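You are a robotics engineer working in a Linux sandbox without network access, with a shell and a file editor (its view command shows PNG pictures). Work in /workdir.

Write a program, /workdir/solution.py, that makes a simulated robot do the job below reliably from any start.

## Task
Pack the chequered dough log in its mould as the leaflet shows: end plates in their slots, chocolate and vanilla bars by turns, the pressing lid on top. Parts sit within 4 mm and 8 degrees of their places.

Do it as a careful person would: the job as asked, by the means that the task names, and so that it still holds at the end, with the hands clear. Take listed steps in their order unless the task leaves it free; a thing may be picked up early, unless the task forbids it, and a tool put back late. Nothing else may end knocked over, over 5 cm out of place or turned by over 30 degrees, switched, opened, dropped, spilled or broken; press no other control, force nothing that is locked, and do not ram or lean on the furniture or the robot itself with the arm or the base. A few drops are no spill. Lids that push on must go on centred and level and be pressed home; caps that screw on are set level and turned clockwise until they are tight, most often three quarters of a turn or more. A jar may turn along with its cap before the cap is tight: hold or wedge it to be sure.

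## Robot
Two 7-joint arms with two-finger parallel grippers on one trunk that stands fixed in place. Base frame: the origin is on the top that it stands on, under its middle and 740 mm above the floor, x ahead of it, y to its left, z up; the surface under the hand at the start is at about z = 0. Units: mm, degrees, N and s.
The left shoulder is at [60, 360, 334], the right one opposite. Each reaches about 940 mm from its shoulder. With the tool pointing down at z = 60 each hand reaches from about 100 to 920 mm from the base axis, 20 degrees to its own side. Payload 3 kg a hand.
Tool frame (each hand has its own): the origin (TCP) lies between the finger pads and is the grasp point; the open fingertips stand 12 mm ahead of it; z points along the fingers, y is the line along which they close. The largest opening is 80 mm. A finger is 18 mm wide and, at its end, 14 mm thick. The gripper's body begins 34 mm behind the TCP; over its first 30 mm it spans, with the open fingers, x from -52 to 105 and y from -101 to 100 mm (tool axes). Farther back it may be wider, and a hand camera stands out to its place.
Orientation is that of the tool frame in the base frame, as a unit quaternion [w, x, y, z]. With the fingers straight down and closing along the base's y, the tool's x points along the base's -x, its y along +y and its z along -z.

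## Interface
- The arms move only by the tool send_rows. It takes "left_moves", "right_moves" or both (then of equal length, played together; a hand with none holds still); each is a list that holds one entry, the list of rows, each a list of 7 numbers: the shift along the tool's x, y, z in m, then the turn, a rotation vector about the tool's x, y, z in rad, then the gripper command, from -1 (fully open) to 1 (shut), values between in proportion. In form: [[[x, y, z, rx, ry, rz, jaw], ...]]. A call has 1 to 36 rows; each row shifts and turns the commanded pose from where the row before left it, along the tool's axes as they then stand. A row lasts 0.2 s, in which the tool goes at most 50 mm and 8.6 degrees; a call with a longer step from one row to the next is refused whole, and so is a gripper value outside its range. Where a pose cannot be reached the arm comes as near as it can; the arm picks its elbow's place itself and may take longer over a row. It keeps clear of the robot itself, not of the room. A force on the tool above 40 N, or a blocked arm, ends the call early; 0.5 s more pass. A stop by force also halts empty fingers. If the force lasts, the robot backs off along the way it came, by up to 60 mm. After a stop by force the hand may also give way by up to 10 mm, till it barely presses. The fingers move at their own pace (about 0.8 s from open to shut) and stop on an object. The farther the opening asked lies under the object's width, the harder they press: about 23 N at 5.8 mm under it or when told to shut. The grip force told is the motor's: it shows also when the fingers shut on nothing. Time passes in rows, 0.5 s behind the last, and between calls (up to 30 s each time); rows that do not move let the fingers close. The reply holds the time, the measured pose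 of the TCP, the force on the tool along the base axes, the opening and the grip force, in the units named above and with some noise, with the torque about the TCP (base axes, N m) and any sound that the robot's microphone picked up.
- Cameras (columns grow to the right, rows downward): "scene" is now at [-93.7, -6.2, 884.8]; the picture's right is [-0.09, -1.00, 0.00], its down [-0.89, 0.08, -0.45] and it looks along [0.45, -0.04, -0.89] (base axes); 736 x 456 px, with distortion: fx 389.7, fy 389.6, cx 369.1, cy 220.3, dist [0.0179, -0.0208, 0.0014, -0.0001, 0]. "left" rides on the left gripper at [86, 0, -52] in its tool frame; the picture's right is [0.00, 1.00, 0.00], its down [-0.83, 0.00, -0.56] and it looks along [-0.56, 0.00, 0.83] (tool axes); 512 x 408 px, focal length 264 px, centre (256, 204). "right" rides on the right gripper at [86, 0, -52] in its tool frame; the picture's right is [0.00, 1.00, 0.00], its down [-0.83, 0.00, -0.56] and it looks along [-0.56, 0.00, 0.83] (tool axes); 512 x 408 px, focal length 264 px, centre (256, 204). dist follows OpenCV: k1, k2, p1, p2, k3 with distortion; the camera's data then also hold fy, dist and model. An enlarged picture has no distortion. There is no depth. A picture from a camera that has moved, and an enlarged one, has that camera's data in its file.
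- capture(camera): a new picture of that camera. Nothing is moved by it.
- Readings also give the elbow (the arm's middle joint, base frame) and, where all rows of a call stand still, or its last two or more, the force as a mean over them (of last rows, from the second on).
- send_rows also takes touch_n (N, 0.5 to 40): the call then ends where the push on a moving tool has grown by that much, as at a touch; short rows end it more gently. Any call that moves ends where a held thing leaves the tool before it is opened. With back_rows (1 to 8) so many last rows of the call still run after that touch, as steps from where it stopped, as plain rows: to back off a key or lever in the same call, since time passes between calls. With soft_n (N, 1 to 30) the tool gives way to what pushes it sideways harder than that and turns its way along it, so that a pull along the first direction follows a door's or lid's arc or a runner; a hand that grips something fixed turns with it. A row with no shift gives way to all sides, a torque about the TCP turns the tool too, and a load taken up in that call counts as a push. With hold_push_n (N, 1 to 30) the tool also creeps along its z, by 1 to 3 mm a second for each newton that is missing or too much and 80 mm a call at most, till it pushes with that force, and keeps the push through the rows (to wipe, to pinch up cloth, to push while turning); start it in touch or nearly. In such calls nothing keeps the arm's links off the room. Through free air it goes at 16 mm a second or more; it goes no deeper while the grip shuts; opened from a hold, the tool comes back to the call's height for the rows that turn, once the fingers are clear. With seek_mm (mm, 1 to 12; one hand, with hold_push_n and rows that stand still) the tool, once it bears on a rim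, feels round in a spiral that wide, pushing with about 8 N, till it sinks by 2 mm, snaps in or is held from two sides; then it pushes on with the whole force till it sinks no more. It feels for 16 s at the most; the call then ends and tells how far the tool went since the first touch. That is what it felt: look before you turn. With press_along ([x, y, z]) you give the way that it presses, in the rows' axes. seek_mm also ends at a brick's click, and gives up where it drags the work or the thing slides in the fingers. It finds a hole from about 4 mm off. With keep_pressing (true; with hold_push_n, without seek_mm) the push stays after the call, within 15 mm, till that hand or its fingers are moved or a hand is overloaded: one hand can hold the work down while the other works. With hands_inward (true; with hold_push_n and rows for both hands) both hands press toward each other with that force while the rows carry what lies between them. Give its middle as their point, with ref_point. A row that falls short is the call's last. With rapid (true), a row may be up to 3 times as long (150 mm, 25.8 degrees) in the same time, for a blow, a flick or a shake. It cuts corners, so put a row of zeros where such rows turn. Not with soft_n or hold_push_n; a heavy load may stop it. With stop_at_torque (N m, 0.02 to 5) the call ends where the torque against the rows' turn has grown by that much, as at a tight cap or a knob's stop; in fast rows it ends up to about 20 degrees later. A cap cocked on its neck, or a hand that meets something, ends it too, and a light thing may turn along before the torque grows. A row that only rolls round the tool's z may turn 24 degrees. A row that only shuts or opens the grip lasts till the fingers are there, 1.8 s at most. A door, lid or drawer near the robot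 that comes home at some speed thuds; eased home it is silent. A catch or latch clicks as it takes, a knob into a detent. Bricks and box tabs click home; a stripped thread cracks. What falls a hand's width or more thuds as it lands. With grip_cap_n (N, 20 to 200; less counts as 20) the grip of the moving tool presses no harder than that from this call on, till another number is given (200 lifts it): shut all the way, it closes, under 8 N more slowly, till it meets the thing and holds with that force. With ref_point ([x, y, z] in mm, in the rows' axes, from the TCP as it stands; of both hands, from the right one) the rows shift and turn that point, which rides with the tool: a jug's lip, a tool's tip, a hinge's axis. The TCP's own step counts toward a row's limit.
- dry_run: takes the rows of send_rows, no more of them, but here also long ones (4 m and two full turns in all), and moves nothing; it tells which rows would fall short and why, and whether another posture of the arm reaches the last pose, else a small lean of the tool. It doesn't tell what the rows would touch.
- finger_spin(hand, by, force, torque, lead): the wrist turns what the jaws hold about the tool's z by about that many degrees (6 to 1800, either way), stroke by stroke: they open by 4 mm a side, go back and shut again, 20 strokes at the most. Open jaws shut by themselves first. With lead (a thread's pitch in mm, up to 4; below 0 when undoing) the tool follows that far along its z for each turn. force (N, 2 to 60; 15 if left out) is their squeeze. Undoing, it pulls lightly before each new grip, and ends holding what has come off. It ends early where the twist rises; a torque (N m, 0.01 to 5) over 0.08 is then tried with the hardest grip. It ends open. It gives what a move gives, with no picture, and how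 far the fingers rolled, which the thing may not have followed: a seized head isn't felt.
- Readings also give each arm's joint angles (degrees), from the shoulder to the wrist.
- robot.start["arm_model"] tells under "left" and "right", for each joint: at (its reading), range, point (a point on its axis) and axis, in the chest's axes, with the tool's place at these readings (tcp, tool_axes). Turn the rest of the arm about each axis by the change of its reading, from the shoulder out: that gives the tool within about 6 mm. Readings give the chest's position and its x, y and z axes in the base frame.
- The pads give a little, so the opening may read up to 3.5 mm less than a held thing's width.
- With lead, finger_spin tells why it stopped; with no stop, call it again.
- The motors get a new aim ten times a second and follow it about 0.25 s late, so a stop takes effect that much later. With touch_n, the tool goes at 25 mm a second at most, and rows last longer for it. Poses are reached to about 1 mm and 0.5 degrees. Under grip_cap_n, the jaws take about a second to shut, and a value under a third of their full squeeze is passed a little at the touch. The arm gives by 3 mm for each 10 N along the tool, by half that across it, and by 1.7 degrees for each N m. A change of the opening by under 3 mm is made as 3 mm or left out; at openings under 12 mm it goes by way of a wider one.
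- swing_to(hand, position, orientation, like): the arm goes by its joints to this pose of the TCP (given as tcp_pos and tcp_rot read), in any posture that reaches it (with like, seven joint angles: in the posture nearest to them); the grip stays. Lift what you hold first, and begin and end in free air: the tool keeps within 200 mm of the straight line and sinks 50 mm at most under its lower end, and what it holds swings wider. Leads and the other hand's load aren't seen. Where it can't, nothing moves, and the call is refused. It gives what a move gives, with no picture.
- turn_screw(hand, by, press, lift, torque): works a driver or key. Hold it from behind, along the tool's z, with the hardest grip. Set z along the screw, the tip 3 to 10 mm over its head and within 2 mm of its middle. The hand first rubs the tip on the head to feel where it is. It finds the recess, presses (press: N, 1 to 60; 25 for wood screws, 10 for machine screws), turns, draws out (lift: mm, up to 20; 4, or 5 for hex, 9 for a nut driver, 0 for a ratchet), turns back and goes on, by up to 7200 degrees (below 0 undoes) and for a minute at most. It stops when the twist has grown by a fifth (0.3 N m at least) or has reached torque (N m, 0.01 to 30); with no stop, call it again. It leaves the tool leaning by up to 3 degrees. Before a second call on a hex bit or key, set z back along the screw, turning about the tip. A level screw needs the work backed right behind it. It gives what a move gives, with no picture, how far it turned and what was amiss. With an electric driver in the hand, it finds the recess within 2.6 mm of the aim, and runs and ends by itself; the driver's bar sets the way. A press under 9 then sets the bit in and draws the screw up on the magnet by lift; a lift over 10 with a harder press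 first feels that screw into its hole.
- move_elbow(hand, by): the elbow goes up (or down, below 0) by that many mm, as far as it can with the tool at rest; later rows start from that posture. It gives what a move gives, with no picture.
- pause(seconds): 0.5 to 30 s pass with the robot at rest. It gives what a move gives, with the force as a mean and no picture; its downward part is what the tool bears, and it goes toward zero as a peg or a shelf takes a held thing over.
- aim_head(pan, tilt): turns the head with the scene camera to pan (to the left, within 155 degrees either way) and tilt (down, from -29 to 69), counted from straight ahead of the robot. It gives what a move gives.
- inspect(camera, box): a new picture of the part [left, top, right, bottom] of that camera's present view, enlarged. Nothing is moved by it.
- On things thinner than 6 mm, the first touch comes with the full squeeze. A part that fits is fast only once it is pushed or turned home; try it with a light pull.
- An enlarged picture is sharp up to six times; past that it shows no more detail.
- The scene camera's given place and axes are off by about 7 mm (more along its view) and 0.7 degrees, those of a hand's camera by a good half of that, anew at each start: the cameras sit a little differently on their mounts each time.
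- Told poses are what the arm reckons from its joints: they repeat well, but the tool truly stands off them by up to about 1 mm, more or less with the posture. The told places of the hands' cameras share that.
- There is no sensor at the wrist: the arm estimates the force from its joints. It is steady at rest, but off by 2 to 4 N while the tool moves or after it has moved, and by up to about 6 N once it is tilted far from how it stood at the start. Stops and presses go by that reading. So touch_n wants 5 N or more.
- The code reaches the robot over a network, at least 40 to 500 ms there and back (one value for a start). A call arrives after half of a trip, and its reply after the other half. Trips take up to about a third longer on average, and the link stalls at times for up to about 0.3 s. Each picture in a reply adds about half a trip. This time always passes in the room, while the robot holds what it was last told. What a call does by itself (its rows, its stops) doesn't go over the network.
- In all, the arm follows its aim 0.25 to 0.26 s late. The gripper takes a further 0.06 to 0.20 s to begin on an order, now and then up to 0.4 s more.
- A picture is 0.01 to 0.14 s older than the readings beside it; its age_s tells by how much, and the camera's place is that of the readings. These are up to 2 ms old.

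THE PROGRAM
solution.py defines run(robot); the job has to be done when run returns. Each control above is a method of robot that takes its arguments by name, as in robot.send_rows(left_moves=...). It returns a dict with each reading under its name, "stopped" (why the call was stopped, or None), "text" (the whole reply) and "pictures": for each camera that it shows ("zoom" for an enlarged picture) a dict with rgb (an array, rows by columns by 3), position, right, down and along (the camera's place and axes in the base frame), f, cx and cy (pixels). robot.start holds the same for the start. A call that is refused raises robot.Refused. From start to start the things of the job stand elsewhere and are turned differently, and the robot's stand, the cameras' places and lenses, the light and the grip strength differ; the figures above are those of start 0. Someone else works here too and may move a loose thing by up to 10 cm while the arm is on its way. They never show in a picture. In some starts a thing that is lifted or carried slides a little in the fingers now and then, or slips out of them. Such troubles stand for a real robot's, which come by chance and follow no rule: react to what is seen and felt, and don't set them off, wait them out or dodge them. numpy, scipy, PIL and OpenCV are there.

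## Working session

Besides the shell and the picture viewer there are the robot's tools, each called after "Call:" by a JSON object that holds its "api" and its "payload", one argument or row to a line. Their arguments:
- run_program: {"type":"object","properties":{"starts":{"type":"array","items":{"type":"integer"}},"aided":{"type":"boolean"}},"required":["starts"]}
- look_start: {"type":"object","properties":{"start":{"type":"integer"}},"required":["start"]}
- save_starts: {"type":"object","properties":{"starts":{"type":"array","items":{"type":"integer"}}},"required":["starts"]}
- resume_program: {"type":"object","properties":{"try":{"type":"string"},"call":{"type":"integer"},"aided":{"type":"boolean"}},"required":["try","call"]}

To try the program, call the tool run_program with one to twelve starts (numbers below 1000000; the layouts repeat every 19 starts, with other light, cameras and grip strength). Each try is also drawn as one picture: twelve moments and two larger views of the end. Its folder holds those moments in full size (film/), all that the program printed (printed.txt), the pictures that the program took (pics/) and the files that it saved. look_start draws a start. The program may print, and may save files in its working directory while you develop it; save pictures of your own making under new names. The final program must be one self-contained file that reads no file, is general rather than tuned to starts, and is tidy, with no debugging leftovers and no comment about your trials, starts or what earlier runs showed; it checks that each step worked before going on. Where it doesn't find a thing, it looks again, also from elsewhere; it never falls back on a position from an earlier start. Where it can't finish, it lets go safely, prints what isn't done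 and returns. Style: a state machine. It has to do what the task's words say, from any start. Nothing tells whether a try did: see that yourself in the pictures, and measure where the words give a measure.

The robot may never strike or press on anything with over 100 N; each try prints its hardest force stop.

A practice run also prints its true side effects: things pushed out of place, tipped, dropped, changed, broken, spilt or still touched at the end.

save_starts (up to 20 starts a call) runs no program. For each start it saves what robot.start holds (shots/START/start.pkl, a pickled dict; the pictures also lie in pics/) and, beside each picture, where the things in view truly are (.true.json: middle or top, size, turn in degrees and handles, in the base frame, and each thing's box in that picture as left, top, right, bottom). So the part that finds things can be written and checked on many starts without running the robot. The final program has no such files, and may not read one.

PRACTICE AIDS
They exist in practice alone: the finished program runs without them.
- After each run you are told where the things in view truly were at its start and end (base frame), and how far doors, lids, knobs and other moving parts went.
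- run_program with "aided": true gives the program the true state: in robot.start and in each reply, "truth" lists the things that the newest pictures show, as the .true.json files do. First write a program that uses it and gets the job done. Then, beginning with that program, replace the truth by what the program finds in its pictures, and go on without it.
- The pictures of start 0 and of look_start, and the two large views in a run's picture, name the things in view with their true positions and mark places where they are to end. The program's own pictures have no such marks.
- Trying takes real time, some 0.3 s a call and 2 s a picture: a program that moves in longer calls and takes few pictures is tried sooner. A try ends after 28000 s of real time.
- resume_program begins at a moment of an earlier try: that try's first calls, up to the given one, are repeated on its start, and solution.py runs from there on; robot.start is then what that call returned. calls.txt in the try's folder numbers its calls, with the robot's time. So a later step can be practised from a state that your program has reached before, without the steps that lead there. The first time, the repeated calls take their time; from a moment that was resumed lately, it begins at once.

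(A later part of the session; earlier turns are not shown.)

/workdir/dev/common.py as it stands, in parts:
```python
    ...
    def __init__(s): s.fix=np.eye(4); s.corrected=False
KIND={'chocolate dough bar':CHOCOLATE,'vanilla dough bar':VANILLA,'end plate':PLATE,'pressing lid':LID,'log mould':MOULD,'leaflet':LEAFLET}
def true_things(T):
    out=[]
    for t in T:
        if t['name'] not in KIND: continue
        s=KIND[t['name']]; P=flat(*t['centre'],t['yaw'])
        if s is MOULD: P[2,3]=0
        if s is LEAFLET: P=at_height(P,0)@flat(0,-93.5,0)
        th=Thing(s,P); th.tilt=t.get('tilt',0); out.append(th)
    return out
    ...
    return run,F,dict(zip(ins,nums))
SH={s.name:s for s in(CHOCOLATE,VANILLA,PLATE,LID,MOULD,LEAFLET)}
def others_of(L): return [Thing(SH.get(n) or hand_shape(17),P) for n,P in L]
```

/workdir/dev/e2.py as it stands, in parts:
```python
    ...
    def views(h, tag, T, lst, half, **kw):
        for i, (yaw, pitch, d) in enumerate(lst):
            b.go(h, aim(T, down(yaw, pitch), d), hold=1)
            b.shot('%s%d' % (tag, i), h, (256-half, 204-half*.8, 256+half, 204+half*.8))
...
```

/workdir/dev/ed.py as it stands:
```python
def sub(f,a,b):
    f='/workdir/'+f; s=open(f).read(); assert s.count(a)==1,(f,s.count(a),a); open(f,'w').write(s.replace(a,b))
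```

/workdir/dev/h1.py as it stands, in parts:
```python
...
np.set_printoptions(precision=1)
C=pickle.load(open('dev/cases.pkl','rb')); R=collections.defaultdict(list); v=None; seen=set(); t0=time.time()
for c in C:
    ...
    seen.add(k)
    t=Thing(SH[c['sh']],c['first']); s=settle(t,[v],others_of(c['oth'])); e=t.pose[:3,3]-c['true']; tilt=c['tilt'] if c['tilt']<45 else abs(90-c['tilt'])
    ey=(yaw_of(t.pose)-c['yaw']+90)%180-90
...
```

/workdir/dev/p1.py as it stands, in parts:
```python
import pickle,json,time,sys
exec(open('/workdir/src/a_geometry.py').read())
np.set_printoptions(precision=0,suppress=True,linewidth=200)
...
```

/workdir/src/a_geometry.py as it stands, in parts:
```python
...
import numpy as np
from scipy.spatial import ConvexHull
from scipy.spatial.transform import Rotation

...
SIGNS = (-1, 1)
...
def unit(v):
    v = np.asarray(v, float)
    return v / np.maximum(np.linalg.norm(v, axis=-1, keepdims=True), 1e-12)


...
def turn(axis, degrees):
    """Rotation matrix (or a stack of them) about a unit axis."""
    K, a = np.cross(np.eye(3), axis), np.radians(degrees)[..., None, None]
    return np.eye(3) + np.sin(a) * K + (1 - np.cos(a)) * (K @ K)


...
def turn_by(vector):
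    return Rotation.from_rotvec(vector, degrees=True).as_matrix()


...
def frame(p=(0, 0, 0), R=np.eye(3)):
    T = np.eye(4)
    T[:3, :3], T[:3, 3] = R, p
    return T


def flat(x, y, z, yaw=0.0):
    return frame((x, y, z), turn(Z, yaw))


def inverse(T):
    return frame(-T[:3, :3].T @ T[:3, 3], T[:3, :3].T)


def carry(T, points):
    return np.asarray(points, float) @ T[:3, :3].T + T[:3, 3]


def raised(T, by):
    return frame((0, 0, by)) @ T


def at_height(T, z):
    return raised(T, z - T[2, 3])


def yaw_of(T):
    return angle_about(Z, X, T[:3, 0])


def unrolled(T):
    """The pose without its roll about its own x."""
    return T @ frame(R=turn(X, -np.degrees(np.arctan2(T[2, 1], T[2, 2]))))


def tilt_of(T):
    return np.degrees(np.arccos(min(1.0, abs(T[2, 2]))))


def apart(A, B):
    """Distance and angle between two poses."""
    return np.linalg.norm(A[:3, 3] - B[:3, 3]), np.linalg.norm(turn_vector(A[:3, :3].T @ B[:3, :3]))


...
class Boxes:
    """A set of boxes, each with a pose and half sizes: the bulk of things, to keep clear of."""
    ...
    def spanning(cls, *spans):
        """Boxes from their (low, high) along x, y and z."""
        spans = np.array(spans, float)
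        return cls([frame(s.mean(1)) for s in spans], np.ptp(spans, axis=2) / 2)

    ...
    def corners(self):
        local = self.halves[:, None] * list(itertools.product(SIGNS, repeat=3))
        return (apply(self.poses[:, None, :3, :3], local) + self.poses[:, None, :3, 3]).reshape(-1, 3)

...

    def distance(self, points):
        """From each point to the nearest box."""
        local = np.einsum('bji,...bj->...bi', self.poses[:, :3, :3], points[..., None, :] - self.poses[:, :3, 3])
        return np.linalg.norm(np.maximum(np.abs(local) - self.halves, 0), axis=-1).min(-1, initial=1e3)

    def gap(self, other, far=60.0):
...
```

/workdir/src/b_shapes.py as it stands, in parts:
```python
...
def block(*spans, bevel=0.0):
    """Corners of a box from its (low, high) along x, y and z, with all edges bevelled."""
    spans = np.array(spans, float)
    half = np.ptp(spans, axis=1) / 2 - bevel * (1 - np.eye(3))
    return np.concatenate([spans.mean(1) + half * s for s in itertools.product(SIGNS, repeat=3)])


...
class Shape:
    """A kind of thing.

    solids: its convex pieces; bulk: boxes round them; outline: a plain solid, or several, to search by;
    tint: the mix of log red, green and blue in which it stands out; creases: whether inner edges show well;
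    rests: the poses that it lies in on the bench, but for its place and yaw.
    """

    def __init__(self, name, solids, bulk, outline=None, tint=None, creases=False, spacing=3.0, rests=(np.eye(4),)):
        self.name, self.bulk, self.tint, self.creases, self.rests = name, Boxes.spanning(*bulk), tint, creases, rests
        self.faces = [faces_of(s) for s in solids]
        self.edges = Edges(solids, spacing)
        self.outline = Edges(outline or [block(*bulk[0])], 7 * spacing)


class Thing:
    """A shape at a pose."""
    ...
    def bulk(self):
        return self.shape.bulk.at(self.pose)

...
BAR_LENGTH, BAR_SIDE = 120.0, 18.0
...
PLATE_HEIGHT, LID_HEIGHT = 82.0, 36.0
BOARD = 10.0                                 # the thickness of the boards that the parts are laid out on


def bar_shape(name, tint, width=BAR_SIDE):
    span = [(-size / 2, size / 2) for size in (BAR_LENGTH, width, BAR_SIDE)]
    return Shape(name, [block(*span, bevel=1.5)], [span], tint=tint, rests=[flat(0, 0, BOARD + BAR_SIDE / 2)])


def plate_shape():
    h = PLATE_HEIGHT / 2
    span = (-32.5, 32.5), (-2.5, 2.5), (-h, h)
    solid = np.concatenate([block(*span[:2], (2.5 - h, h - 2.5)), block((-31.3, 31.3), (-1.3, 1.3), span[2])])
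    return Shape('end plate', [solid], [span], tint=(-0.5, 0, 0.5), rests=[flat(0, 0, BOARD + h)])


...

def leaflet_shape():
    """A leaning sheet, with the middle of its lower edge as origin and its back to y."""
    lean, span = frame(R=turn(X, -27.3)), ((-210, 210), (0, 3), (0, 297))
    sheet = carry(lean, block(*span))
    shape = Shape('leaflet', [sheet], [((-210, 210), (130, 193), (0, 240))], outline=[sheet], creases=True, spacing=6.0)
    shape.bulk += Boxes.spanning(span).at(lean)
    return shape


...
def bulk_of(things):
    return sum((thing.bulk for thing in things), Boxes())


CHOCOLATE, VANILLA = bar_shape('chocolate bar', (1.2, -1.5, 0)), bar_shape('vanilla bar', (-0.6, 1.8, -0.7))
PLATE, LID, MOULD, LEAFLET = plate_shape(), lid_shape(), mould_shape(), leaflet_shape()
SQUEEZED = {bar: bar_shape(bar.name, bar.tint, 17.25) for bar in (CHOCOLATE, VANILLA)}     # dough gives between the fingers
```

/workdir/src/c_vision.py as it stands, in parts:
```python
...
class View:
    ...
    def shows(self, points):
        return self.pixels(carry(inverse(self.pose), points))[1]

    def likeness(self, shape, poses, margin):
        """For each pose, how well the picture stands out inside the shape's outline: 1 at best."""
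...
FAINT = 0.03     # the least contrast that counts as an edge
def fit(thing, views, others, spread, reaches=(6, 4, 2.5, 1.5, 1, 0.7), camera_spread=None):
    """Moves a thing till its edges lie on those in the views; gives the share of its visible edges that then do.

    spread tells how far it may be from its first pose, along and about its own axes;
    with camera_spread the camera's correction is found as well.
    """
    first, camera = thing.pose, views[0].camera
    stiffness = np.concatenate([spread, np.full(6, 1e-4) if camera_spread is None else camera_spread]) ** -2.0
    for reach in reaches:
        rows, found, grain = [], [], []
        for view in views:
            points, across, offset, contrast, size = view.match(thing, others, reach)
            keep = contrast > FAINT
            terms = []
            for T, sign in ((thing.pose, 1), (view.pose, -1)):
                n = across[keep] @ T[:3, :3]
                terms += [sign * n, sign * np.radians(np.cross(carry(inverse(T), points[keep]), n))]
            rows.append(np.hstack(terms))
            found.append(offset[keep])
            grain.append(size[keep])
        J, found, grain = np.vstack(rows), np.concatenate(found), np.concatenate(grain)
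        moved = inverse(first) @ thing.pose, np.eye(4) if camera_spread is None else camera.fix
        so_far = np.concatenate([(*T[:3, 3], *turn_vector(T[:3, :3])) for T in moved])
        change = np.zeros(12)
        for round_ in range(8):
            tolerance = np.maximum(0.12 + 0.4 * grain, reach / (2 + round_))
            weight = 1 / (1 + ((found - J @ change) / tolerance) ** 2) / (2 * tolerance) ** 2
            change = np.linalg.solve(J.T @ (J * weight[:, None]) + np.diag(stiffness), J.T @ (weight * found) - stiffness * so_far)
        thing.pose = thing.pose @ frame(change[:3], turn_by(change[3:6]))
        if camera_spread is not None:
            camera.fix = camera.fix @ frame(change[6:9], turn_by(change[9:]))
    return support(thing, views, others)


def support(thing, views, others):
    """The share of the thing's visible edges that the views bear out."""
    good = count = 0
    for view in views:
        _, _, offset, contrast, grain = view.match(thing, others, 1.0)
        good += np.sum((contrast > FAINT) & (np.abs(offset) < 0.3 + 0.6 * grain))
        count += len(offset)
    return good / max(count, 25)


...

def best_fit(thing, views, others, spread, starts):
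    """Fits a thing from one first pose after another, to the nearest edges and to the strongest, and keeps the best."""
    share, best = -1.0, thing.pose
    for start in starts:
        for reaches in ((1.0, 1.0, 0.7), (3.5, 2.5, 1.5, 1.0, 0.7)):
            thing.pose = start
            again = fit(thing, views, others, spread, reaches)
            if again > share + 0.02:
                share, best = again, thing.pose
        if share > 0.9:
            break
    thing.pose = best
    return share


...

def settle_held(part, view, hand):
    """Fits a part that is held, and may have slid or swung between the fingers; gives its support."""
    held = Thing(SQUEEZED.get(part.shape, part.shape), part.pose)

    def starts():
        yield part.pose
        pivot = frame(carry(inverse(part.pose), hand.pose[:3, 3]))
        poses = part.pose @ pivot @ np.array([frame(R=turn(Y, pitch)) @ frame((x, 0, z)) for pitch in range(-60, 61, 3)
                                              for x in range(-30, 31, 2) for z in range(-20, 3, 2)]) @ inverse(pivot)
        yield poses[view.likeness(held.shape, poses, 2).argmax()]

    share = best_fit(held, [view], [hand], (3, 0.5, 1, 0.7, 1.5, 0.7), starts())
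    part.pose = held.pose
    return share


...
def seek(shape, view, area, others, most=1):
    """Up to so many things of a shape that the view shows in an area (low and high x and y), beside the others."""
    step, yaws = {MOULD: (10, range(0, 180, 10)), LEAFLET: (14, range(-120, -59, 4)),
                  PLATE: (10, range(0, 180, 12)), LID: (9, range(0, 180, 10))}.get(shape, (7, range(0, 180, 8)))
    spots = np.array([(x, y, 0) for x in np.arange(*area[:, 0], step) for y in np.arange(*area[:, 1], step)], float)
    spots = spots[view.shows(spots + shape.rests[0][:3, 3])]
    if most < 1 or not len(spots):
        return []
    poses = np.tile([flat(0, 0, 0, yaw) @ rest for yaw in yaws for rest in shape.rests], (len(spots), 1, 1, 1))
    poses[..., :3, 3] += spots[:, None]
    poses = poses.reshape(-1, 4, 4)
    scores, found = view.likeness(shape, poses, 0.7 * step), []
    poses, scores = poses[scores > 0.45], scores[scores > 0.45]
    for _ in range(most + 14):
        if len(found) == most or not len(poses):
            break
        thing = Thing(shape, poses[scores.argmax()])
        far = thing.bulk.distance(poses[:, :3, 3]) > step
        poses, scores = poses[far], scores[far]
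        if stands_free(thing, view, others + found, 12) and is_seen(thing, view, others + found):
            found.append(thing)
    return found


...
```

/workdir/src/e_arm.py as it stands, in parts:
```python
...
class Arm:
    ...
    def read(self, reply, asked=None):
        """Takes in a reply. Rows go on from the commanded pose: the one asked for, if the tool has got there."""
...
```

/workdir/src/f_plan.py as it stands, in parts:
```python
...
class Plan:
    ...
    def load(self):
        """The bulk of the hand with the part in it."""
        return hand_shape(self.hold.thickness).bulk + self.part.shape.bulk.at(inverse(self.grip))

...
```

View /workdir/dev/a.png

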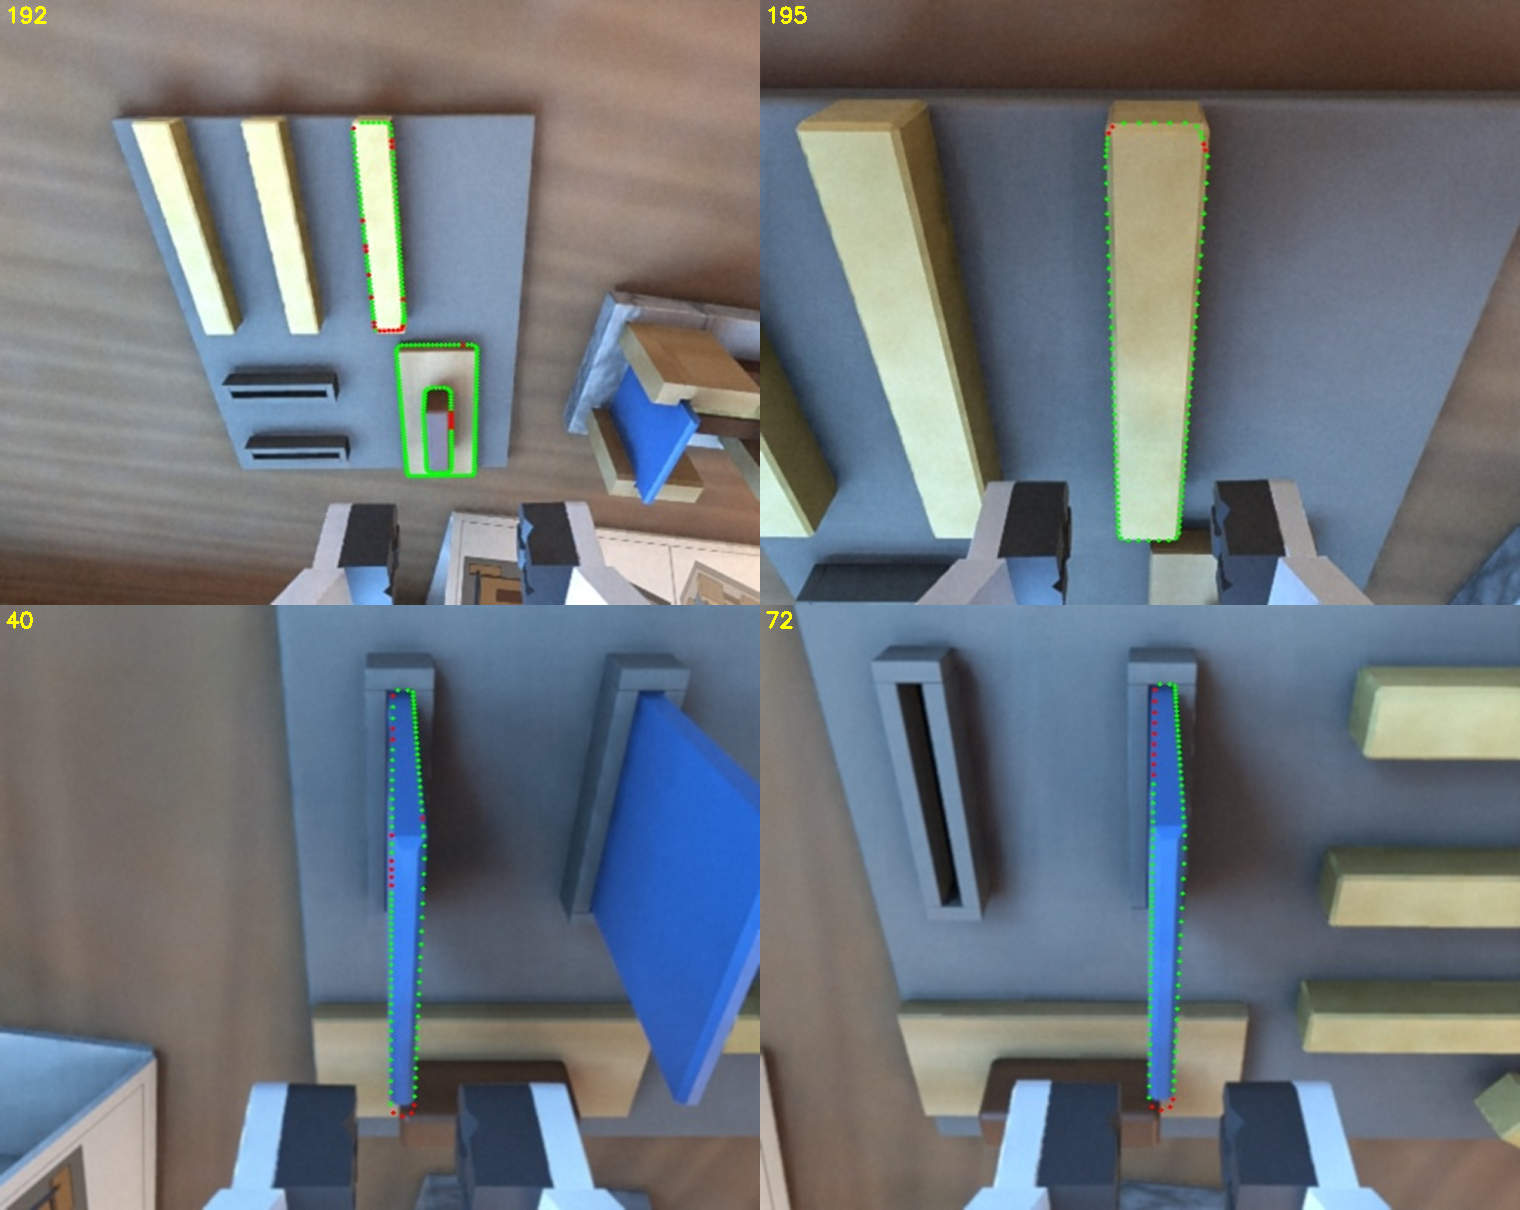

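```bash
cd /workdir && python - <<'E'
import cv2,numpy as np
ims=[cv2.imread(f'shots/{i}/pics/000_scene.png')[110:270,150:600] for i in range(38)]
ims=[cv2.resize(i,(338,120),interpolation=cv2.INTER_AREA) for i in ims]+[np.zeros((120,338,3),'u1')]*2
cv2.imwrite('dev/a.png',np.vstack([np.hstack(ims[k:k+5]) for k in range(0,40,5)]))
import json
for i in range(19):
    T=json.load(open(f'shots/{i}/pics/000_scene.true.json'))['things']
    print(i,[(t['centre'],t['size'],t['yaw']) for t in T if 'board' in t['name'] and abs(t['centre'][1])<520])
E
```

```text
0 [([369.0, 324.0, 5.0], [220.0, 260.0, 10.0], -94.0), ([342.0, -203.0, 12.0], [220.0, 260.0, 24.0], -94.0)]
1 [([374.0, -316.0, 12.0], [220.0, 260.0, 24.0], -93.0), ([353.0, 217.0, 5.0], [220.0, 260.0, 10.0], -95.0)]
2 [([360.0, -304.0, 12.0], [220.0, 260.0, 24.0], -87.0), ([353.0, 249.0, 5.0], [220.0, 260.0, 10.0], -84.0)]
3 [([376.0, -411.0, 12.0], [220.0, 260.0, 24.0], -89.0), ([346.0, 136.0, 5.0], [220.0, 260.0, 10.0], -97.0)]
4 [([353.0, -195.0, 12.0], [220.0, 260.0, 24.0], -84.0), ([350.0, 306.0, 5.0], [220.0, 260.0, 10.0], -89.0)]
5 [([366.0, -202.0, 12.0], [220.0, 260.0, 24.0], -81.0), ([358.0, 310.0, 5.0], [220.0, 260.0, 10.0], -84.0)]
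6 [([358.0, 248.0, 5.0], [220.0, 260.0, 10.0], -84.0), ([355.0, -319.0, 12.0], [220.0, 260.0, 24.0], -84.0)]
7 [([367.0, 391.0, 5.0], [220.0, 260.0, 10.0], -93.0), ([370.0, -156.0, 12.0], [220.0, 260.0, 24.0], -88.0)]
8 [([358.0, -304.0, 12.0], [220.0, 260.0, 24.0], -98.0)]
9 [([311.0, 277.0, 5.0], [220.0, 260.0, 10.0], -92.0), ([303.0, -217.0, 12.0], [220.0, 260.0, 24.0], -87.0)]
10 [([366.0, -219.0, 12.0], [220.0, 260.0, 24.0], -85.0), ([360.0, 320.0, 5.0], [220.0, 260.0, 10.0], -92.0)]
11 [([360.0, -310.0, 12.0], [220.0, 260.0, 24.0], -101.0), ([369.0, 198.0, 5.0], [220.0, 260.0, 10.0], -94.0)]
12 [([360.0, -310.0, 12.0], [220.0, 260.0, 24.0], -90.0)]
13 [([364.0, 358.0, 5.0], [220.0, 260.0, 10.0], -86.0), ([373.0, -220.0, 12.0], [220.0, 260.0, 24.0], -94.0)]
14 [([360.0, -310.0, 12.0], [220.0, 260.0, 24.0], -90.0), ([362.0, 191.0, 5.0], [220.0, 260.0, 10.0], -96.0)]
15 [([308.0, 369.0, 5.0], [220.0, 260.0, 10.0], -86.0)]
16 [([370.0, -268.0, 12.0], [220.0, 260.0, 24.0], -96.0), ([359.0, 251.0, 5.0], [220.0, 260.0, 10.0], -98.0)]
17 [([360.0, -210.0, 12.0], [220.0, 260.0, 24.0], -90.0), ([368.0, 327.0, 5.0], [220.0, 260.0, 10.0], -93.0)]
18 [([362.0, 192.0, 5.0], [220.0, 260.0, 10.0], -86.0), ([358.0, -325.0, 12.0], [220.0, 260.0, 24.0], -77.0)]
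```

View /workdir/dev/a.png

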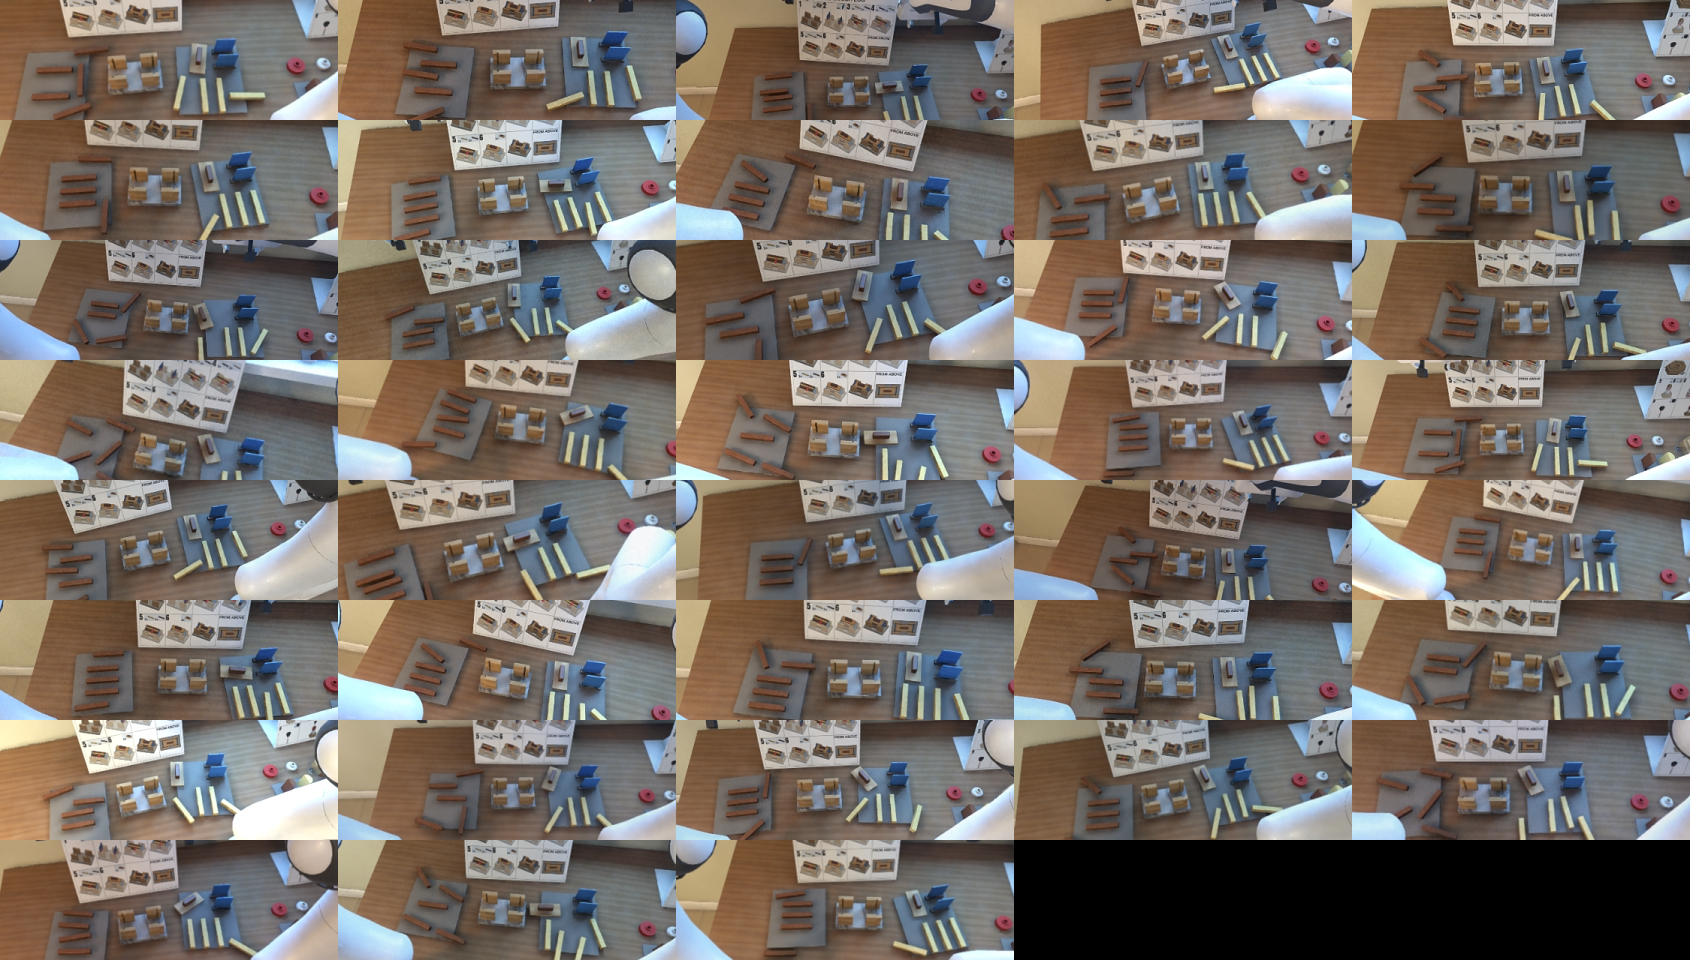

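```bash
cd /workdir && cp -r src dev/src_021 && python - <<'E'
exec(open('dev/ed.py').read())
sub('src/a_geometry.py',"from scipy.spatial import ConvexHull\n","from scipy.optimize import linprog\nfrom scipy.spatial import ConvexHull\n")
sub('src/a_geometry.py','''def unrolled(T):
    """The pose without its roll about its own x."""
    return T @ frame(R=turn(X, -np.degrees(np.arctan2(T[2, 1], T[2, 2]))))
''','''def levelled(T):
    return flat(*T[:3, 3], yaw_of(T))
''')
sub('src/a_geometry.py','''    def distance(self, points):
        """From each point to the nearest box."""
        local = np.einsum('bji,...bj->...bi', self.poses[:, :3, :3], points[..., None, :] - self.poses[:, :3, 3])
        return np.linalg.norm(np.maximum(np.abs(local) - self.halves, 0), axis=-1).min(-1, initial=1e3)
''','''    def local(self, points):
        return np.einsum('bji,...bj->...bi', self.poses[:, :3, :3], points[..., None, :] - self.poses[:, :3, 3])

    def distance(self, points):
        """From each point to the nearest box."""
        return np.linalg.norm(np.maximum(np.abs(self.local(points)) - self.halves, 0), axis=-1).min(-1, initial=1e3)

    def top(self, points):
        """At each point, how high the boxes reach that begin under it; 0 where there are none."""
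        ends = np.stack([sign * self.halves - self.local(points) for sign in SIGNS]) / (self.poses[:, 2, :3] + 1e-9)
        low, high = ends.min(0).max(-1), ends.max(0).min(-1)
        return np.where(low < np.minimum(high, 0), high + points[..., 2:], 0).max(-1, initial=0)
''')
s=open('src/b_shapes.py').read()
s=s.replace("BOARD = 10.0                                 # the thickness of the boards that the parts are laid out on\n","")
s=s.replace(", rests=[flat(0, 0, BOARD + BAR_SIDE / 2)]","").replace(", rests=[flat(0, 0, BOARD + h)]","")
s=s.replace("""whether inner edges show well;
    rests: the poses that it lies in on the bench, but for its place and yaw.
""","""whether inner edges show well.
""")
s=s.replace(", spacing=3.0, rests=(np.eye(4),)):",", spacing=3.0):").replace("self.tint, self.creases, self.rests = name, Boxes.spanning(*bulk), tint, creases, rests","self.tint, self.creases = name, Boxes.spanning(*bulk), tint, creases")
s=s.replace("        self.faces = [faces_of","        self.height = -self.bulk.corners[:, 2].min()     # of its origin over what it stands on\n        self.faces = [faces_of")
s=s.replace('''def leaflet_shape():''','''def box_shape(name, length, width, height, **looks):
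    span = (-length / 2, length / 2), (-width / 2, width / 2), (0, height)
    return Shape(name, [block(*span)], [span], **looks)


def leaflet_shape():''')
s=s.replace("SQUEEZED = {","BOARD, STAND = box_shape('board', 220, 260, 10, tint=(-1, 0, 1), spacing=5.0), box_shape('stand', 80, 20, 14)\nSQUEEZED = {")
open('src/b_shapes.py','w').write(s)

sub('src/c_vision.py','''    with camera_spread the camera's correction is found as well.
    """
    first, camera = thing.pose, views[0].camera
    stiffness = np.concatenate([spread, np.full(6, 1e-4) if camera_spread is None else camera_spread]) ** -2.0
''','''    with camera_spread the camera's correction is found as well. Blur may make an outline a little fat or thin all round.
    """
    first, camera = thing.pose, views[0].camera
    swell = 1e-4 if thing.shape.creases else 0.3
    stiffness = np.array([*spread, *(camera_spread or [1e-4] * 6), swell]) ** -2.0
''')
sub('src/c_vision.py',"rows.append(np.hstack(terms))","rows.append(np.hstack(terms + [size[keep, None]]))")
sub('src/c_vision.py','''for T in moved])
        change = np.zeros(12)''','''for T in moved] + [(0,)])
        change = np.zeros(13)''')
sub('src/c_vision.py',"turn_by(change[9:]))","turn_by(change[9:12]))")
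sub('src/c_vision.py','''        good += np.sum((contrast > FAINT) & (np.abs(offset) < 0.3 + 0.6 * grain))
        count += len(offset)
''','''        pixels = (offset / grain)[contrast > FAINT]
        swell = np.clip(np.median(pixels), -1.5, 0.5) if len(pixels) and not thing.shape.creases else 0
        good += np.sum((contrast > FAINT) & (np.abs(offset - swell * grain) < 0.3 + 0.6 * grain))
        count += len(offset)
''')
s=open('src/c_vision.py').read()
a=s.index('def best_fit'); b=s.index('def settle_held')
s=s[:a]+'''def best_fit(thing, views, others, starts, schedules=((1.0, 1.0, 0.7), (3.5, 2.5, 1.5, 1.0, 0.7))):
    """Fits a thing from one first pose and spread after another, to the nearest edges and to the strongest; keeps the best."""
    share, best = -1.0, thing.pose
    for start, spread in starts:
        for reaches in schedules:
            thing.pose = start
            again = fit(thing, views, others, spread, reaches)
            if again > share + 0.02:
                share, best = again, thing.pose
        if share > 0.93:
            break
    thing.pose = best
    return share


def come_to_rest(shape, pose, ground):
    """How a part that is set down level at a pose would lie on the ground there."""
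    x, y = shape.bulk.halves[0, :2] - 1.5
    foot = np.array([(u, v, 0) for u in np.linspace(-x, x, 40) for v in np.linspace(-y, y, 4)])
    level = levelled(pose)
    plane = linprog(Z, -(foot + Z), -ground.top(carry(level, foot)), bounds=(None, None)).x
    along, up = unit((1, 0, plane[0])), unit((-plane[0], -plane[1], 1))
    return at_height(level, plane[2] + shape.height / up[2]) @ frame(R=np.stack([along, np.cross(up, along), up], 1))


def resting_poses(shape, pose, eye, ground):
    """The ways that a part may lie on the ground and show to an eye about where the pose does."""
    def on_ray(z):
        return frame((pose[:3, 3] - eye) * (z - pose[2, 3]) / (pose[2, 3] - eye[2])) @ pose

    found = []
    levels = ground.top(ground.poses[:, :3, 3])[np.linalg.norm((ground.poses - pose)[:, :2, 3], axis=1) < 200]
    heights = sorted({shape.height + 5 * round(level / 5) for level in (0, *levels) if level < 110}, key=lambda z: abs(z - pose[2, 3]))
    for shift, z in itertools.product(((0, 0, 0), 5 * X, -5 * X, 5 * Y, -5 * Y), heights):
        rest = come_to_rest(shape, frame(shift) @ on_ray(z), ground)
        rest = frame(on_ray(rest[2, 3])[:3, 3], rest[:3, :3])
        if abs(rest[2, 3] - z) < 12 and tilt_of(rest) < 40 and all(max(apart(rest, other)) > 3 for other in found):
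            found.append(rest)
            yield rest


def settle(thing, views, others):
    """Fits a thing that is known to a centimetre or two; gives its support."""
    shape, first, view = thing.shape, thing.pose, views[0]

    def lined_up(pose, xs, ys, yaws):
        poses = pose @ np.array([flat(x, y, 0, yaw) for x in xs for y in ys for yaw in yaws])
        return poses[view.likeness(shape, poses, 2 * (ys[1] - ys[0])).argmax()]

    if shape in (MOULD, LEAFLET, BOARD):
        first, spread = at_height(levelled(first), 0), (10, 10, 0.3 if view.camera.corrected else 15, 0.01, 0.01, 4)
        starts = first, lined_up(first, range(-24, 25, 3), range(-24, 25, 3), (-3, 0, 3))
        return best_fit(thing, views, others, [(pose, spread) for pose in starts], [(10, 7, 5, 3, 2, 1.2, 0.8)])

    def starts():
        rests = [first] if shape is PLATE else resting_poses(shape, first, view.pose[:3, 3], bulk_of(others))
        for rest in rests:
            pose = lined_up(rest, range(-8, 9, 2), np.arange(-9, 10, 1.5), range(-8, 9, 2))
            yield pose, (5, 5, 0.2, 0.3, 0.2, 4) if tilt_of(rest) < 2 else (5, 5, 0.7, 2, 1.5, 4)

    stand = [Thing(STAND, raised(first, -shape.height))] if shape is PLATE else []
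    return best_fit(thing, views, others + stand, starts())


'''+s[b:]
s=s.replace('''        yield part.pose
''','''        yield part.pose, spread
''').replace("yield poses[view.likeness(held.shape, poses, 2).argmax()]","yield poses[view.likeness(held.shape, poses, 2).argmax()], spread")
s=s.replace("    held = Thing(SQUEEZED.get(part.shape, part.shape), part.pose)\n","    held, spread = Thing(SQUEEZED.get(part.shape, part.shape), part.pose), (3, 0.5, 1, 0.7, 1.5, 0.7)\n").replace("[hand], (3, 0.5, 1, 0.7, 1.5, 0.7), starts())","[hand], starts())")
s=s.replace('''LEAFLET: (14, range(-120, -59, 4)),
''','''LEAFLET: (14, range(-120, -59, 4)), BOARD: (12, range(0, 180, 5)),
''')
s=s.replace('''    spots = spots[view.shows(spots + shape.rests[0][:3, 3])]
''','''    if shape not in (MOULD, LEAFLET, BOARD):
        spots[:, 2] = shape.height + bulk_of(others).top(spots + 5 * Z)
    spots = spots[view.shows(spots)]
''').replace("[flat(0, 0, 0, yaw) @ rest for yaw in yaws for rest in shape.rests]","[flat(0, 0, 0, yaw) for yaw in yaws]")
open('src/c_vision.py','w').write(s)
E
cat > dev/h2.py <<'E'
# boards on the saved start pictures
exec(open('/workdir/dev/common.py').read())
print(open('/workdir/dev/s2.py').read())
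E
python dev/h2.py; cat dev/s1.py | head -30
```

```text
exec(open('/workdir/dev/common.py').read())
_settle=settle; ims=[]
def crop(v,t,o,txt):
    im=draw(v,[t],o,scale=2); a=v.pixels(carry(inverse(v.pose),t.pose[:3,3]))[0]*2
    im=cv2.getRectSubPix(im,(380,380),(float(a[0]),float(a[1])))
    return cv2.putText(im,txt,(5,20),0,.6,(0,255,255),2)
def settle(t,v,o):
    s=_settle(t,v,o); d=min(apart(t.pose,q.pose)[0] for q in TT if q.shape is t.shape); c=v[0].likeness(t.shape,t.pose[None],4)[0]; out.append(f'{s:.2f}/{c:.2f}/{d:.0f}')
    if (d<20)!=(s>SURE) or (d<20 and s<.8): ims.append(crop(v[0],t,o,f'{n} {t.shape.name[:4]} {s:.2f} z{t.pose[2,3]:.0f} t{tilt_of(t.pose):.0f}'))
    return s
for run in sys.argv[1:]:
    n=int(run.rstrip('/').split('start')[1])
    if os.path.exists(run+'/log.pkl'): v=View(Cam(),pickle.load(open(run+'/log.pkl','rb'))['tiles'])
    else: v=load_view(run,sorted(int(os.path.basename(f)[:-10]) for f in glob.glob(run+'/pics/*_zoom.json'))[:4])
    T=json.load(open(f'shots/{n%19}/pics/000_scene.true.json'))['things']
    TT=true_things(T); known=[]; line=[]
    for sh,area,cnt in((MOULD,[[220,-350],[560,350]],1),(LEAFLET,[[400,-450],[700,450]],1),(PLATE,[[120,-650],[650,650]],2),(VANILLA,[[120,-650],[650,650]],4),(CHOCOLATE,[[120,-650],[650,650]],5),(LID,[[120,-650],[650,650]],1)):
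        t0=time.time(); out=[]; f=seek(sh,v,np.array(area),known,cnt)
        line+=[f'|{sh.name[:4]} {len(f)}',*out]
        if sh is MOULD:
            f=[t for t in TT if t.shape is MOULD]; fit(f[0],[v],[],[.001]*6,reaches=(14,10,6,4,2.5,1.5,1,.7),camera_spread=[5,5,7,.6,.6,.6]); v.camera.corrected=True
        known+=f
    print(n,*line)
if ims: sheet(ims[:15],5)

exec(open('/workdir/dev/common.py').read())
ims=[]
for n in(38,39,41):
    L=pickle.load(open(f'runs/016_start{n}/log.pkl','rb'))
    v=View(Cam(),L['tiles'])
    T=json.load(open(f'shots/{n%19}/pics/000_scene.true.json'))['things']
    TT=true_things(T)
    m=[t for t in TT if t.shape is MOULD][0]
    print(fit(m,[v],[],[.001]*6,reaches=(14,10,6,4,2.5,1.5,1,.7),camera_spread=[5,5,7,.6,.6,.6]),six(v.camera.fix))
    for t in TT:
        if t is m: continue
        p=t.pose
        s=fit(t,[v],[o for o in TT if o is not t],[5,5,.01,.01,.01,3] if t.shape is not LEAFLET else [15,15,.01,3,.01,3],reaches=(15,10,6,4,2.5,1.5,1,.7) if t.shape is LEAFLET else(4,2.5,1.5,1))
        print('  ',t.shape.name,round(s,2),six(inverse(p)@t.pose))
    ims.append(draw(v,TT))
sheet(ims[:2],1)
```

```bash
cd /workdir && python - <<'E'
exec(open('dev/ed.py').read())
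sub('src/c_vision.py',"    level = levelled(pose)\n","    level = at_height(levelled(pose), max(pose[2, 3] - shape.height - 3, 3))\n")
sub('dev/common.py',"'leaflet':LEAFLET}","'leaflet':LEAFLET,'dough bar board':BOARD,'mould parts board':BOARD}")
sub('dev/common.py',"if s is MOULD: P[2,3]=0","if s in (MOULD,BOARD): P[2,3]=0")
sub('dev/common.py',"(CHOCOLATE,VANILLA,PLATE,LID,MOULD,LEAFLET)}","(CHOCOLATE,VANILLA,PLATE,LID,MOULD,LEAFLET,BOARD,STAND)}")
open('dev/common.py','a').write('''
def layout(n):
    out=[]
    for k in (n%19,n%19+19):
        for cam in('scene','left','right'):
            for t in true_things(json.load(open(f'/workdir/shots/{k}/pics/000_{cam}.true.json'))['things']):
                if all(o.shape is not t.shape or apart(o.pose,t.pose)[0]>10 for o in out) and abs(t.pose[1,3])<700: out.append(t)
    return out
''')
sub('dev/h1.py',"s=settle(t,[v],others_of(c['oth']))","s=settle(t,[v],others_of(c['oth'])+([] if any(o[0]=='board' for o in c['oth']) else [b for b in layout(int(c['run'].split('start')[1])) if b.shape is BOARD]))")
sub('dev/h1.py',"import" if 0 else "C=pickle.load","layout=functools.cache(layout)\nC=pickle.load")
sub('dev/s2.py',"(LEAFLET,[[400,-450],[700,450]],1),","(LEAFLET,[[400,-450],[700,450]],1),(BOARD,[[230,-520],[480,520]],2),")
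sub('dev/s2.py',"TT=true_things(T)","TT=layout(n)")
sub('dev/s2.py',"f=[t for t in TT if t.shape is MOULD]; fit(f[0]","sh_=frame([t for t in TT if t.shape is MOULD][0].pose[:3,3]-f[0].pose[:3,3]); v.camera.fix=inverse(v.told)@sh_@v.told; f=[t for t in TT if t.shape is MOULD]; fit(f[0]")
E
(python dev/h1.py > /tmp/h1.txt 2>&1 &) ; python dev/s2.py runs/016_* runs/020_* runs/021_*; sleep 20; cat /tmp/h1.txt
```

```text
38 |moul 1 0.90/0.79/10 |leaf 1 0.89/0.70/0 |boar 0 0.62/0.61/4 |end  2 1.00/0.77/12 1.00/0.74/12 |vani 4 0.86/0.95/12 0.92/0.90/11 0.94/0.94/11 0.83/0.80/12 |choc 5 1.00/0.96/12 1.00/0.96/12 1.00/0.93/12 0.94/0.91/11 0.90/0.73/11 |pres 1 0.90/0.82/12
39 |moul 1 0.88/0.76/19 |leaf 1 0.86/0.73/1 |boar 0 0.49/0.42/5 0.83/0.41/0 |end  2 1.00/0.65/13 1.00/0.80/13 |vani 3 0.87/0.89/11 0.93/0.88/11 0.94/0.83/12 0.75/0.55/13 0.12/0.38/178 |choc 4 1.00/0.97/12 1.00/0.96/11 1.00/0.92/12 1.00/0.82/12 0.58/0.65/9 0.43/0.56/371 0.43/0.39/559 0.41/0.46/250 0.16/0.18/861 0.08/0.45/173 0.35/0.40/418 0.46/0.48/125 |pres 0 0.24/0.67/21 0.23/0.67/158 0.40/0.66/206 0.38/0.58/191 0.34/0.58/480 0.32/0.55/519 0.35/0.57/149
41 |moul 1 0.86/0.78/9 |leaf 1 0.30/0.55/147 0.85/0.72/0 |boar 1 0.72/0.70/3 0.45/0.43/4 |end  2 1.00/0.73/14 0.95/0.78/13 |vani 2 0.86/0.91/10 0.92/0.82/12 0.57/0.37/12 |choc 5 1.00/0.95/1 1.00/0.97/0 1.00/0.95/0 0.97/0.83/1 0.48/0.57/351 0.84/0.61/1 |pres 1 0.37/0.74/160 0.88/0.86/13
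4 |moul 1 0.92/0.77/6 |leaf 1 0.65/0.84/1 |boar 0 0.62/0.60/3 |end  2 1.00/0.77/13 0.93/0.83/13 |vani 4 0.94/0.92/11 0.92/0.85/11 0.92/0.83/9 0.92/0.76/11 |choc 5 1.00/0.93/11 0.98/0.89/11 0.91/0.91/11 0.71/0.68/10 0.78/0.59/10 |pres 1 0.86/0.85/13
6 |moul 1 0.88/0.77/9 |leaf 1 0.62/0.83/1 |boar 0 0.63/0.67/1 |end  2 1.00/0.79/13 0.87/0.84/13 |vani 3 0.97/0.72/11 0.99/0.80/11 0.98/0.73/11 0.98/0.51/12 |choc 5 1.00/0.97/12 1.00/0.96/12 1.00/0.96/11 0.99/0.95/11 1.00/0.83/12 |pres 0 0.49/0.78/17 0.46/0.76/189 0.32/0.66/170 0.31/0.66/153 0.36/0.70/61 0.32/0.66/186 0.68/0.69/502 0.40/0.63/139 0.38/0.66/59 0.55/0.67/505 0.28/0.64/137
0 |moul 1 0.87/0.78/17 |leaf 1 0.63/0.83/1 |boar 0 0.64/0.61/4 |end  2 1.00/0.70/13 0.97/0.80/13 |vani 4 0.90/0.91/12 0.90/0.90/12 0.99/0.92/11 0.83/0.71/12 |choc 5 1.00/0.95/12 1.00/0.96/12 0.97/0.92/12 0.95/0.90/11 0.93/0.74/11 |pres 1 0.50/0.65/206 0.62/0.77/150
1 |moul 1 0.92/0.77/15 |leaf 1 0.64/0.83/1 |boar 0 0.54/0.45/5 0.67/0.37/3 |end  2 1.00/0.81/13 1.00/0.65/13 |vani 3 0.89/0.85/11 0.92/0.75/12 0.95/0.55/12 0.94/0.66/12 0.36/0.41/101 |choc 4 1.00/0.97/12 1.00/0.96/11 0.99/0.92/11 0.94/0.82/12 0.66/0.64/10 0.46/0.45/414 0.57/0.47/558 0.61/0.48/296 0.62/0.48/118 0.53/0.48/171 |pres 0 0.38/0.66/18 0.37/0.62/160 0.45/0.68/205 0.50/0.51/226 0.41/0.59/479 0.36/0.50/140 0.33/0.60/217
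3 |moul 1 0.88/0.78/16 |leaf 1 0.65/0.80/0 |boar 1 0.70/0.67/4 0.41/0.50/4 |end  2 1.00/0.72/13 0.92/0.81/13 |vani 1 0.90/0.80/10 0.85/0.54/21 0.90/0.44/12 0.97/0.52/11 |choc 5 1.00/0.96/0 1.00/0.96/0 1.00/0.95/0 0.98/0.82/1 0.45/0.64/350 0.79/0.59/1 |pres 1 0.66/0.83/174
5 |moul 1 0.86/0.78/11 |leaf 1 0.62/0.84/1 |boar 1 0.77/0.65/2 |end  2 0.99/0.74/0 0.90/0.82/2 |vani 4 1.00/0.93/1 0.86/0.83/0 0.92/0.69/1 0.91/0.77/0 |choc 5 1.00/0.97/12 1.00/0.95/12 1.00/0.96/12 0.96/0.80/12 0.94/0.75/11 |pres 1 0.73/0.87/1
8 |moul 1 0.78/0.78/16 |leaf 1 0.64/0.83/1 |boar 0 0.55/0.63/4 0.72/0.52/2 |end  2 1.00/0.66/14 1.00/0.81/13 |vani 3 0.85/0.91/13 0.88/0.91/12 0.83/0.72/12 0.80/0.53/12 |choc 5 1.00/0.94/11 1.00/0.95/11 1.00/0.97/11 0.94/0.93/12 0.95/0.85/12 |pres 1 0.59/0.71/140 0.85/0.87/12
9 |moul 1 0.89/0.79/6 |leaf 0 0.54/0.81/0 0.54/0.81/0 0.59/0.67/11 0.38/0.61/18 0.25/0.48/408 0.52/0.58/428 0.41/0.53/410 0.52/0.51/400 0.53/0.58/428 0.30/0.43/86 0.22/0.37/373 |boar 0 0.74/0.55/2 |end  2 0.95/0.89/13 1.00/0.83/13 |vani 4 0.94/0.84/11 0.89/0.89/13 0.94/0.88/11 0.98/0.90/10 |choc 5 1.00/0.95/12 1.00/0.95/11 0.97/0.83/11 1.00/0.84/12 0.87/0.74/12 |pres 1 0.51/0.65/205 0.39/0.63/150 0.89/0.86/13
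/020_start4 63 choc scene 0.64 [ 0.1  0.4 -1. ] -0.7 8.3 8.0 [223. 182.  18.] 0
/020_start4 63 vani far 1.0 [ 0.3 -0.7 -0.1] -0.3 6.9 11.0 [ 228. -329.   17.] 0
/020_start4 131 choc far 0.42 [-0.3  0.7  1. ] 4.2 0.0 12.0 [485. 327.  18.] 0
/020_start6 36 vani far 0.48 [-3.3  4.3  0. ] 0.3 0.0 0.0 [ 255. -352.   19.] 0
/020_start6 36 choc scene 0.0 [-2.2 -0.2 -0. ] 0.0 0.0 0.0 [309. 243.  19.] 0
/020_start6 36 choc scene 0.0 [-2.1 -1.2  0. ] -0.0 0.0 0.0 [253. 272.  19.] 0
/020_start6 36 choc scene 0.6 [-0.8  2.3 -0. ] 0.6 0.0 0.0 [476. 239.  19.] 0
/020_start6 159 pres far 0.41 [-3.5  1.4 -0. ] -4.6 0.1 0.0 [ 401. -255.   28.] 0
/020_start6 386 choc scene 1.0 [ 7.  -6.4  0. ] -0.4 0.0 0.0 [358. 248.  19.] 0
/020_start6 386 pres scene 0.89 [ 6.2 -5.   0. ] -0.4 0.1 0.0 [ 401. -255.   28.] 0
/020_start6 386 vani scene 0.94 [ 5.6 -4.7  0. ] -0.4 0.0 0.0 [ 294. -407.   19.] 0
/020_start6 490 pres scene 0.88 [ 6.6 -5.1  0. ] 0.0 0.1 0.0 [ 402. -253.   28.] 0
/020_start6 527 pres scene 0.89 [ 7.  -5.3  0. ] 0.1 0.1 0.0 [ 402. -252.   28.] 0
/020_start6 556 pres scene 0.89 [ 6.4 -5.3  0. ] 0.2 0.1 0.0 [ 403. -254.   28.] 0
/021_start0 9 vani scene 0.7 [-1.7 -0.9 -0. ] -0.1 0.0 0.0 [ 271. -226.   19.] 0
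/021_start0 65 vani far 0.56 [-4.1 -3.  -0.1] -0.8 0.1 0.0 [ 271. -226.   19.] 0
/021_start1 64 choc scene 0.0 [-1.9 -0.2 -0. ] -0.7 0.0 0.0 [303. 222.  19.] 0
/021_start1 64 choc scene 0.64 [ 0.9  2.  -0. ] -2.0 0.0 0.0 [471. 280.  19.] 0
/021_start1 72 vani scene 0.0 [-7.  11.8  0.8] -1.9 8.2 9.0 [ 261. -195.   18.] 0
/021_start1 72 vani scene 1.0 [-6.8  5.6  0. ] -4.5 0.0 0.0 [ 305. -285.   19.] 0
/021_start1 72 vani scene 0.63 [-8.4  6.1  0. ] -2.1 0.0 0.0 [ 302. -339.   19.] 0
/021_start1 72 pres scene 0.93 [-8.2  3.5  0.1] 0.4 0.0 0.0 [ 445. -265.   28.] 0
/021_start1 72 vani scene 1.0 [-10.2 -17.2  -7. ] -10.5 32.7 0.0 [ 322. -422.   19.] 0
/021_start3 60 end  far 0.89 [-0.4 -9.9  0. ] -0.4 0.1 0.0 [ 478. -464.   51.] 0
/021_start3 60 end  far 0.94 [-2.9 -4.7 -0. ] -0.3 0.2 0.0 [ 418. -465.   51.] 0
/021_start3 60 vani far 0.9 [-1.8 -2.7  1. ] -1.5 0.0 9.0 [ 255. -296.   18.] 0
/021_start3 70 choc far 0.69 [-2.7 -6.4 -0. ] 0.2 0.0 90.0 [204. 248.   9.] 0
/021_start3 308 choc near 0.85 [ 0.8  4.5 -0.1] 0.6 0.0 0.0 [346. 136.  19.] 0
/021_start3 486 choc far 0.76 [-3.9 -8.   0. ] -1.4 0.1 90.0 [204. 248.   9.] 0
/021_start5 69 vani far 0.63 [ 1.7  0.6 -0.7] -0.4 10.2 11.0 [ 221. -124.   19.] 0
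/021_start5 133 vani near 0.86 [ 2.6 -0.2 -0. ] -0.4 0.0 11.0 [ 221. -124.   19.] 0
/021_start5 198 vani near 1.0 [1.4 2.1 0.1] 0.2 0.0 0.0 [ 293. -186.   19.] 0
/021_start5 264 vani near 0.87 [4.7 1.9 0. ] 0.2 0.0 0.0 [ 301. -239.   19.] 0
/021_start8 260 pres far 0.62 [0.7 2.1 0. ] -0.4 0.1 0.0 [ 433. -260.   28.] 0
/021_start8 325 vani far 0.6 [1.4 0.7 0. ] -0.9 0.0 0.0 [ 300. -215.   19.] 0
/021_start9 273 vani far 0.5 [ 2.7 -4.  -0. ] 0.3 0.0 0.0 [ 251. -232.   19.] 0
('chocolate bar', 'far') 93 xy 1.5 z -0.0±0.2 tilt 0.2 yaw 0.6 share 0.96
('chocolate bar', 'near') 35 xy 1.1 z 0.0±0.1 tilt 0.1 yaw 0.5 share 0.98
('chocolate bar', 'scene') 45 xy 2.4 z -0.1±0.2 tilt 0.1 yaw 0.6 share 0.88
('end plate', 'far') 30 xy 1.5 z 0.0±0.0 tilt 0.3 yaw 0.3 share 0.98
('end plate', 'near') 17 xy 1.1 z -0.0±0.0 tilt 0.2 yaw 0.3 share 0.95
('end plate', 'scene') 12 xy 2.7 z 0.0±0.0 tilt 0.0 yaw 0.3 share 0.98
('pressing lid', 'far') 36 xy 1.5 z 0.0±0.0 tilt 0.1 yaw 0.4 share 0.88
('pressing lid', 'near') 9 xy 0.8 z 0.0±0.1 tilt 0.1 yaw 0.3 share 0.94
('pressing lid', 'scene') 12 xy 4.8 z 0.0±0.0 tilt 0.1 yaw 0.3 share 0.85
('vanilla bar', 'far') 99 xy 1.7 z -0.0±0.2 tilt 0.3 yaw 0.4 share 0.94
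('vanilla bar', 'near') 48 xy 1.3 z 0.0±0.2 tilt 0.3 yaw 0.5 share 0.98
('vanilla bar', 'scene') 31 xy 3.7 z -0.2±1.3 tilt 1.5 yaw 1.0 share 0.88
88.35134840011597
```

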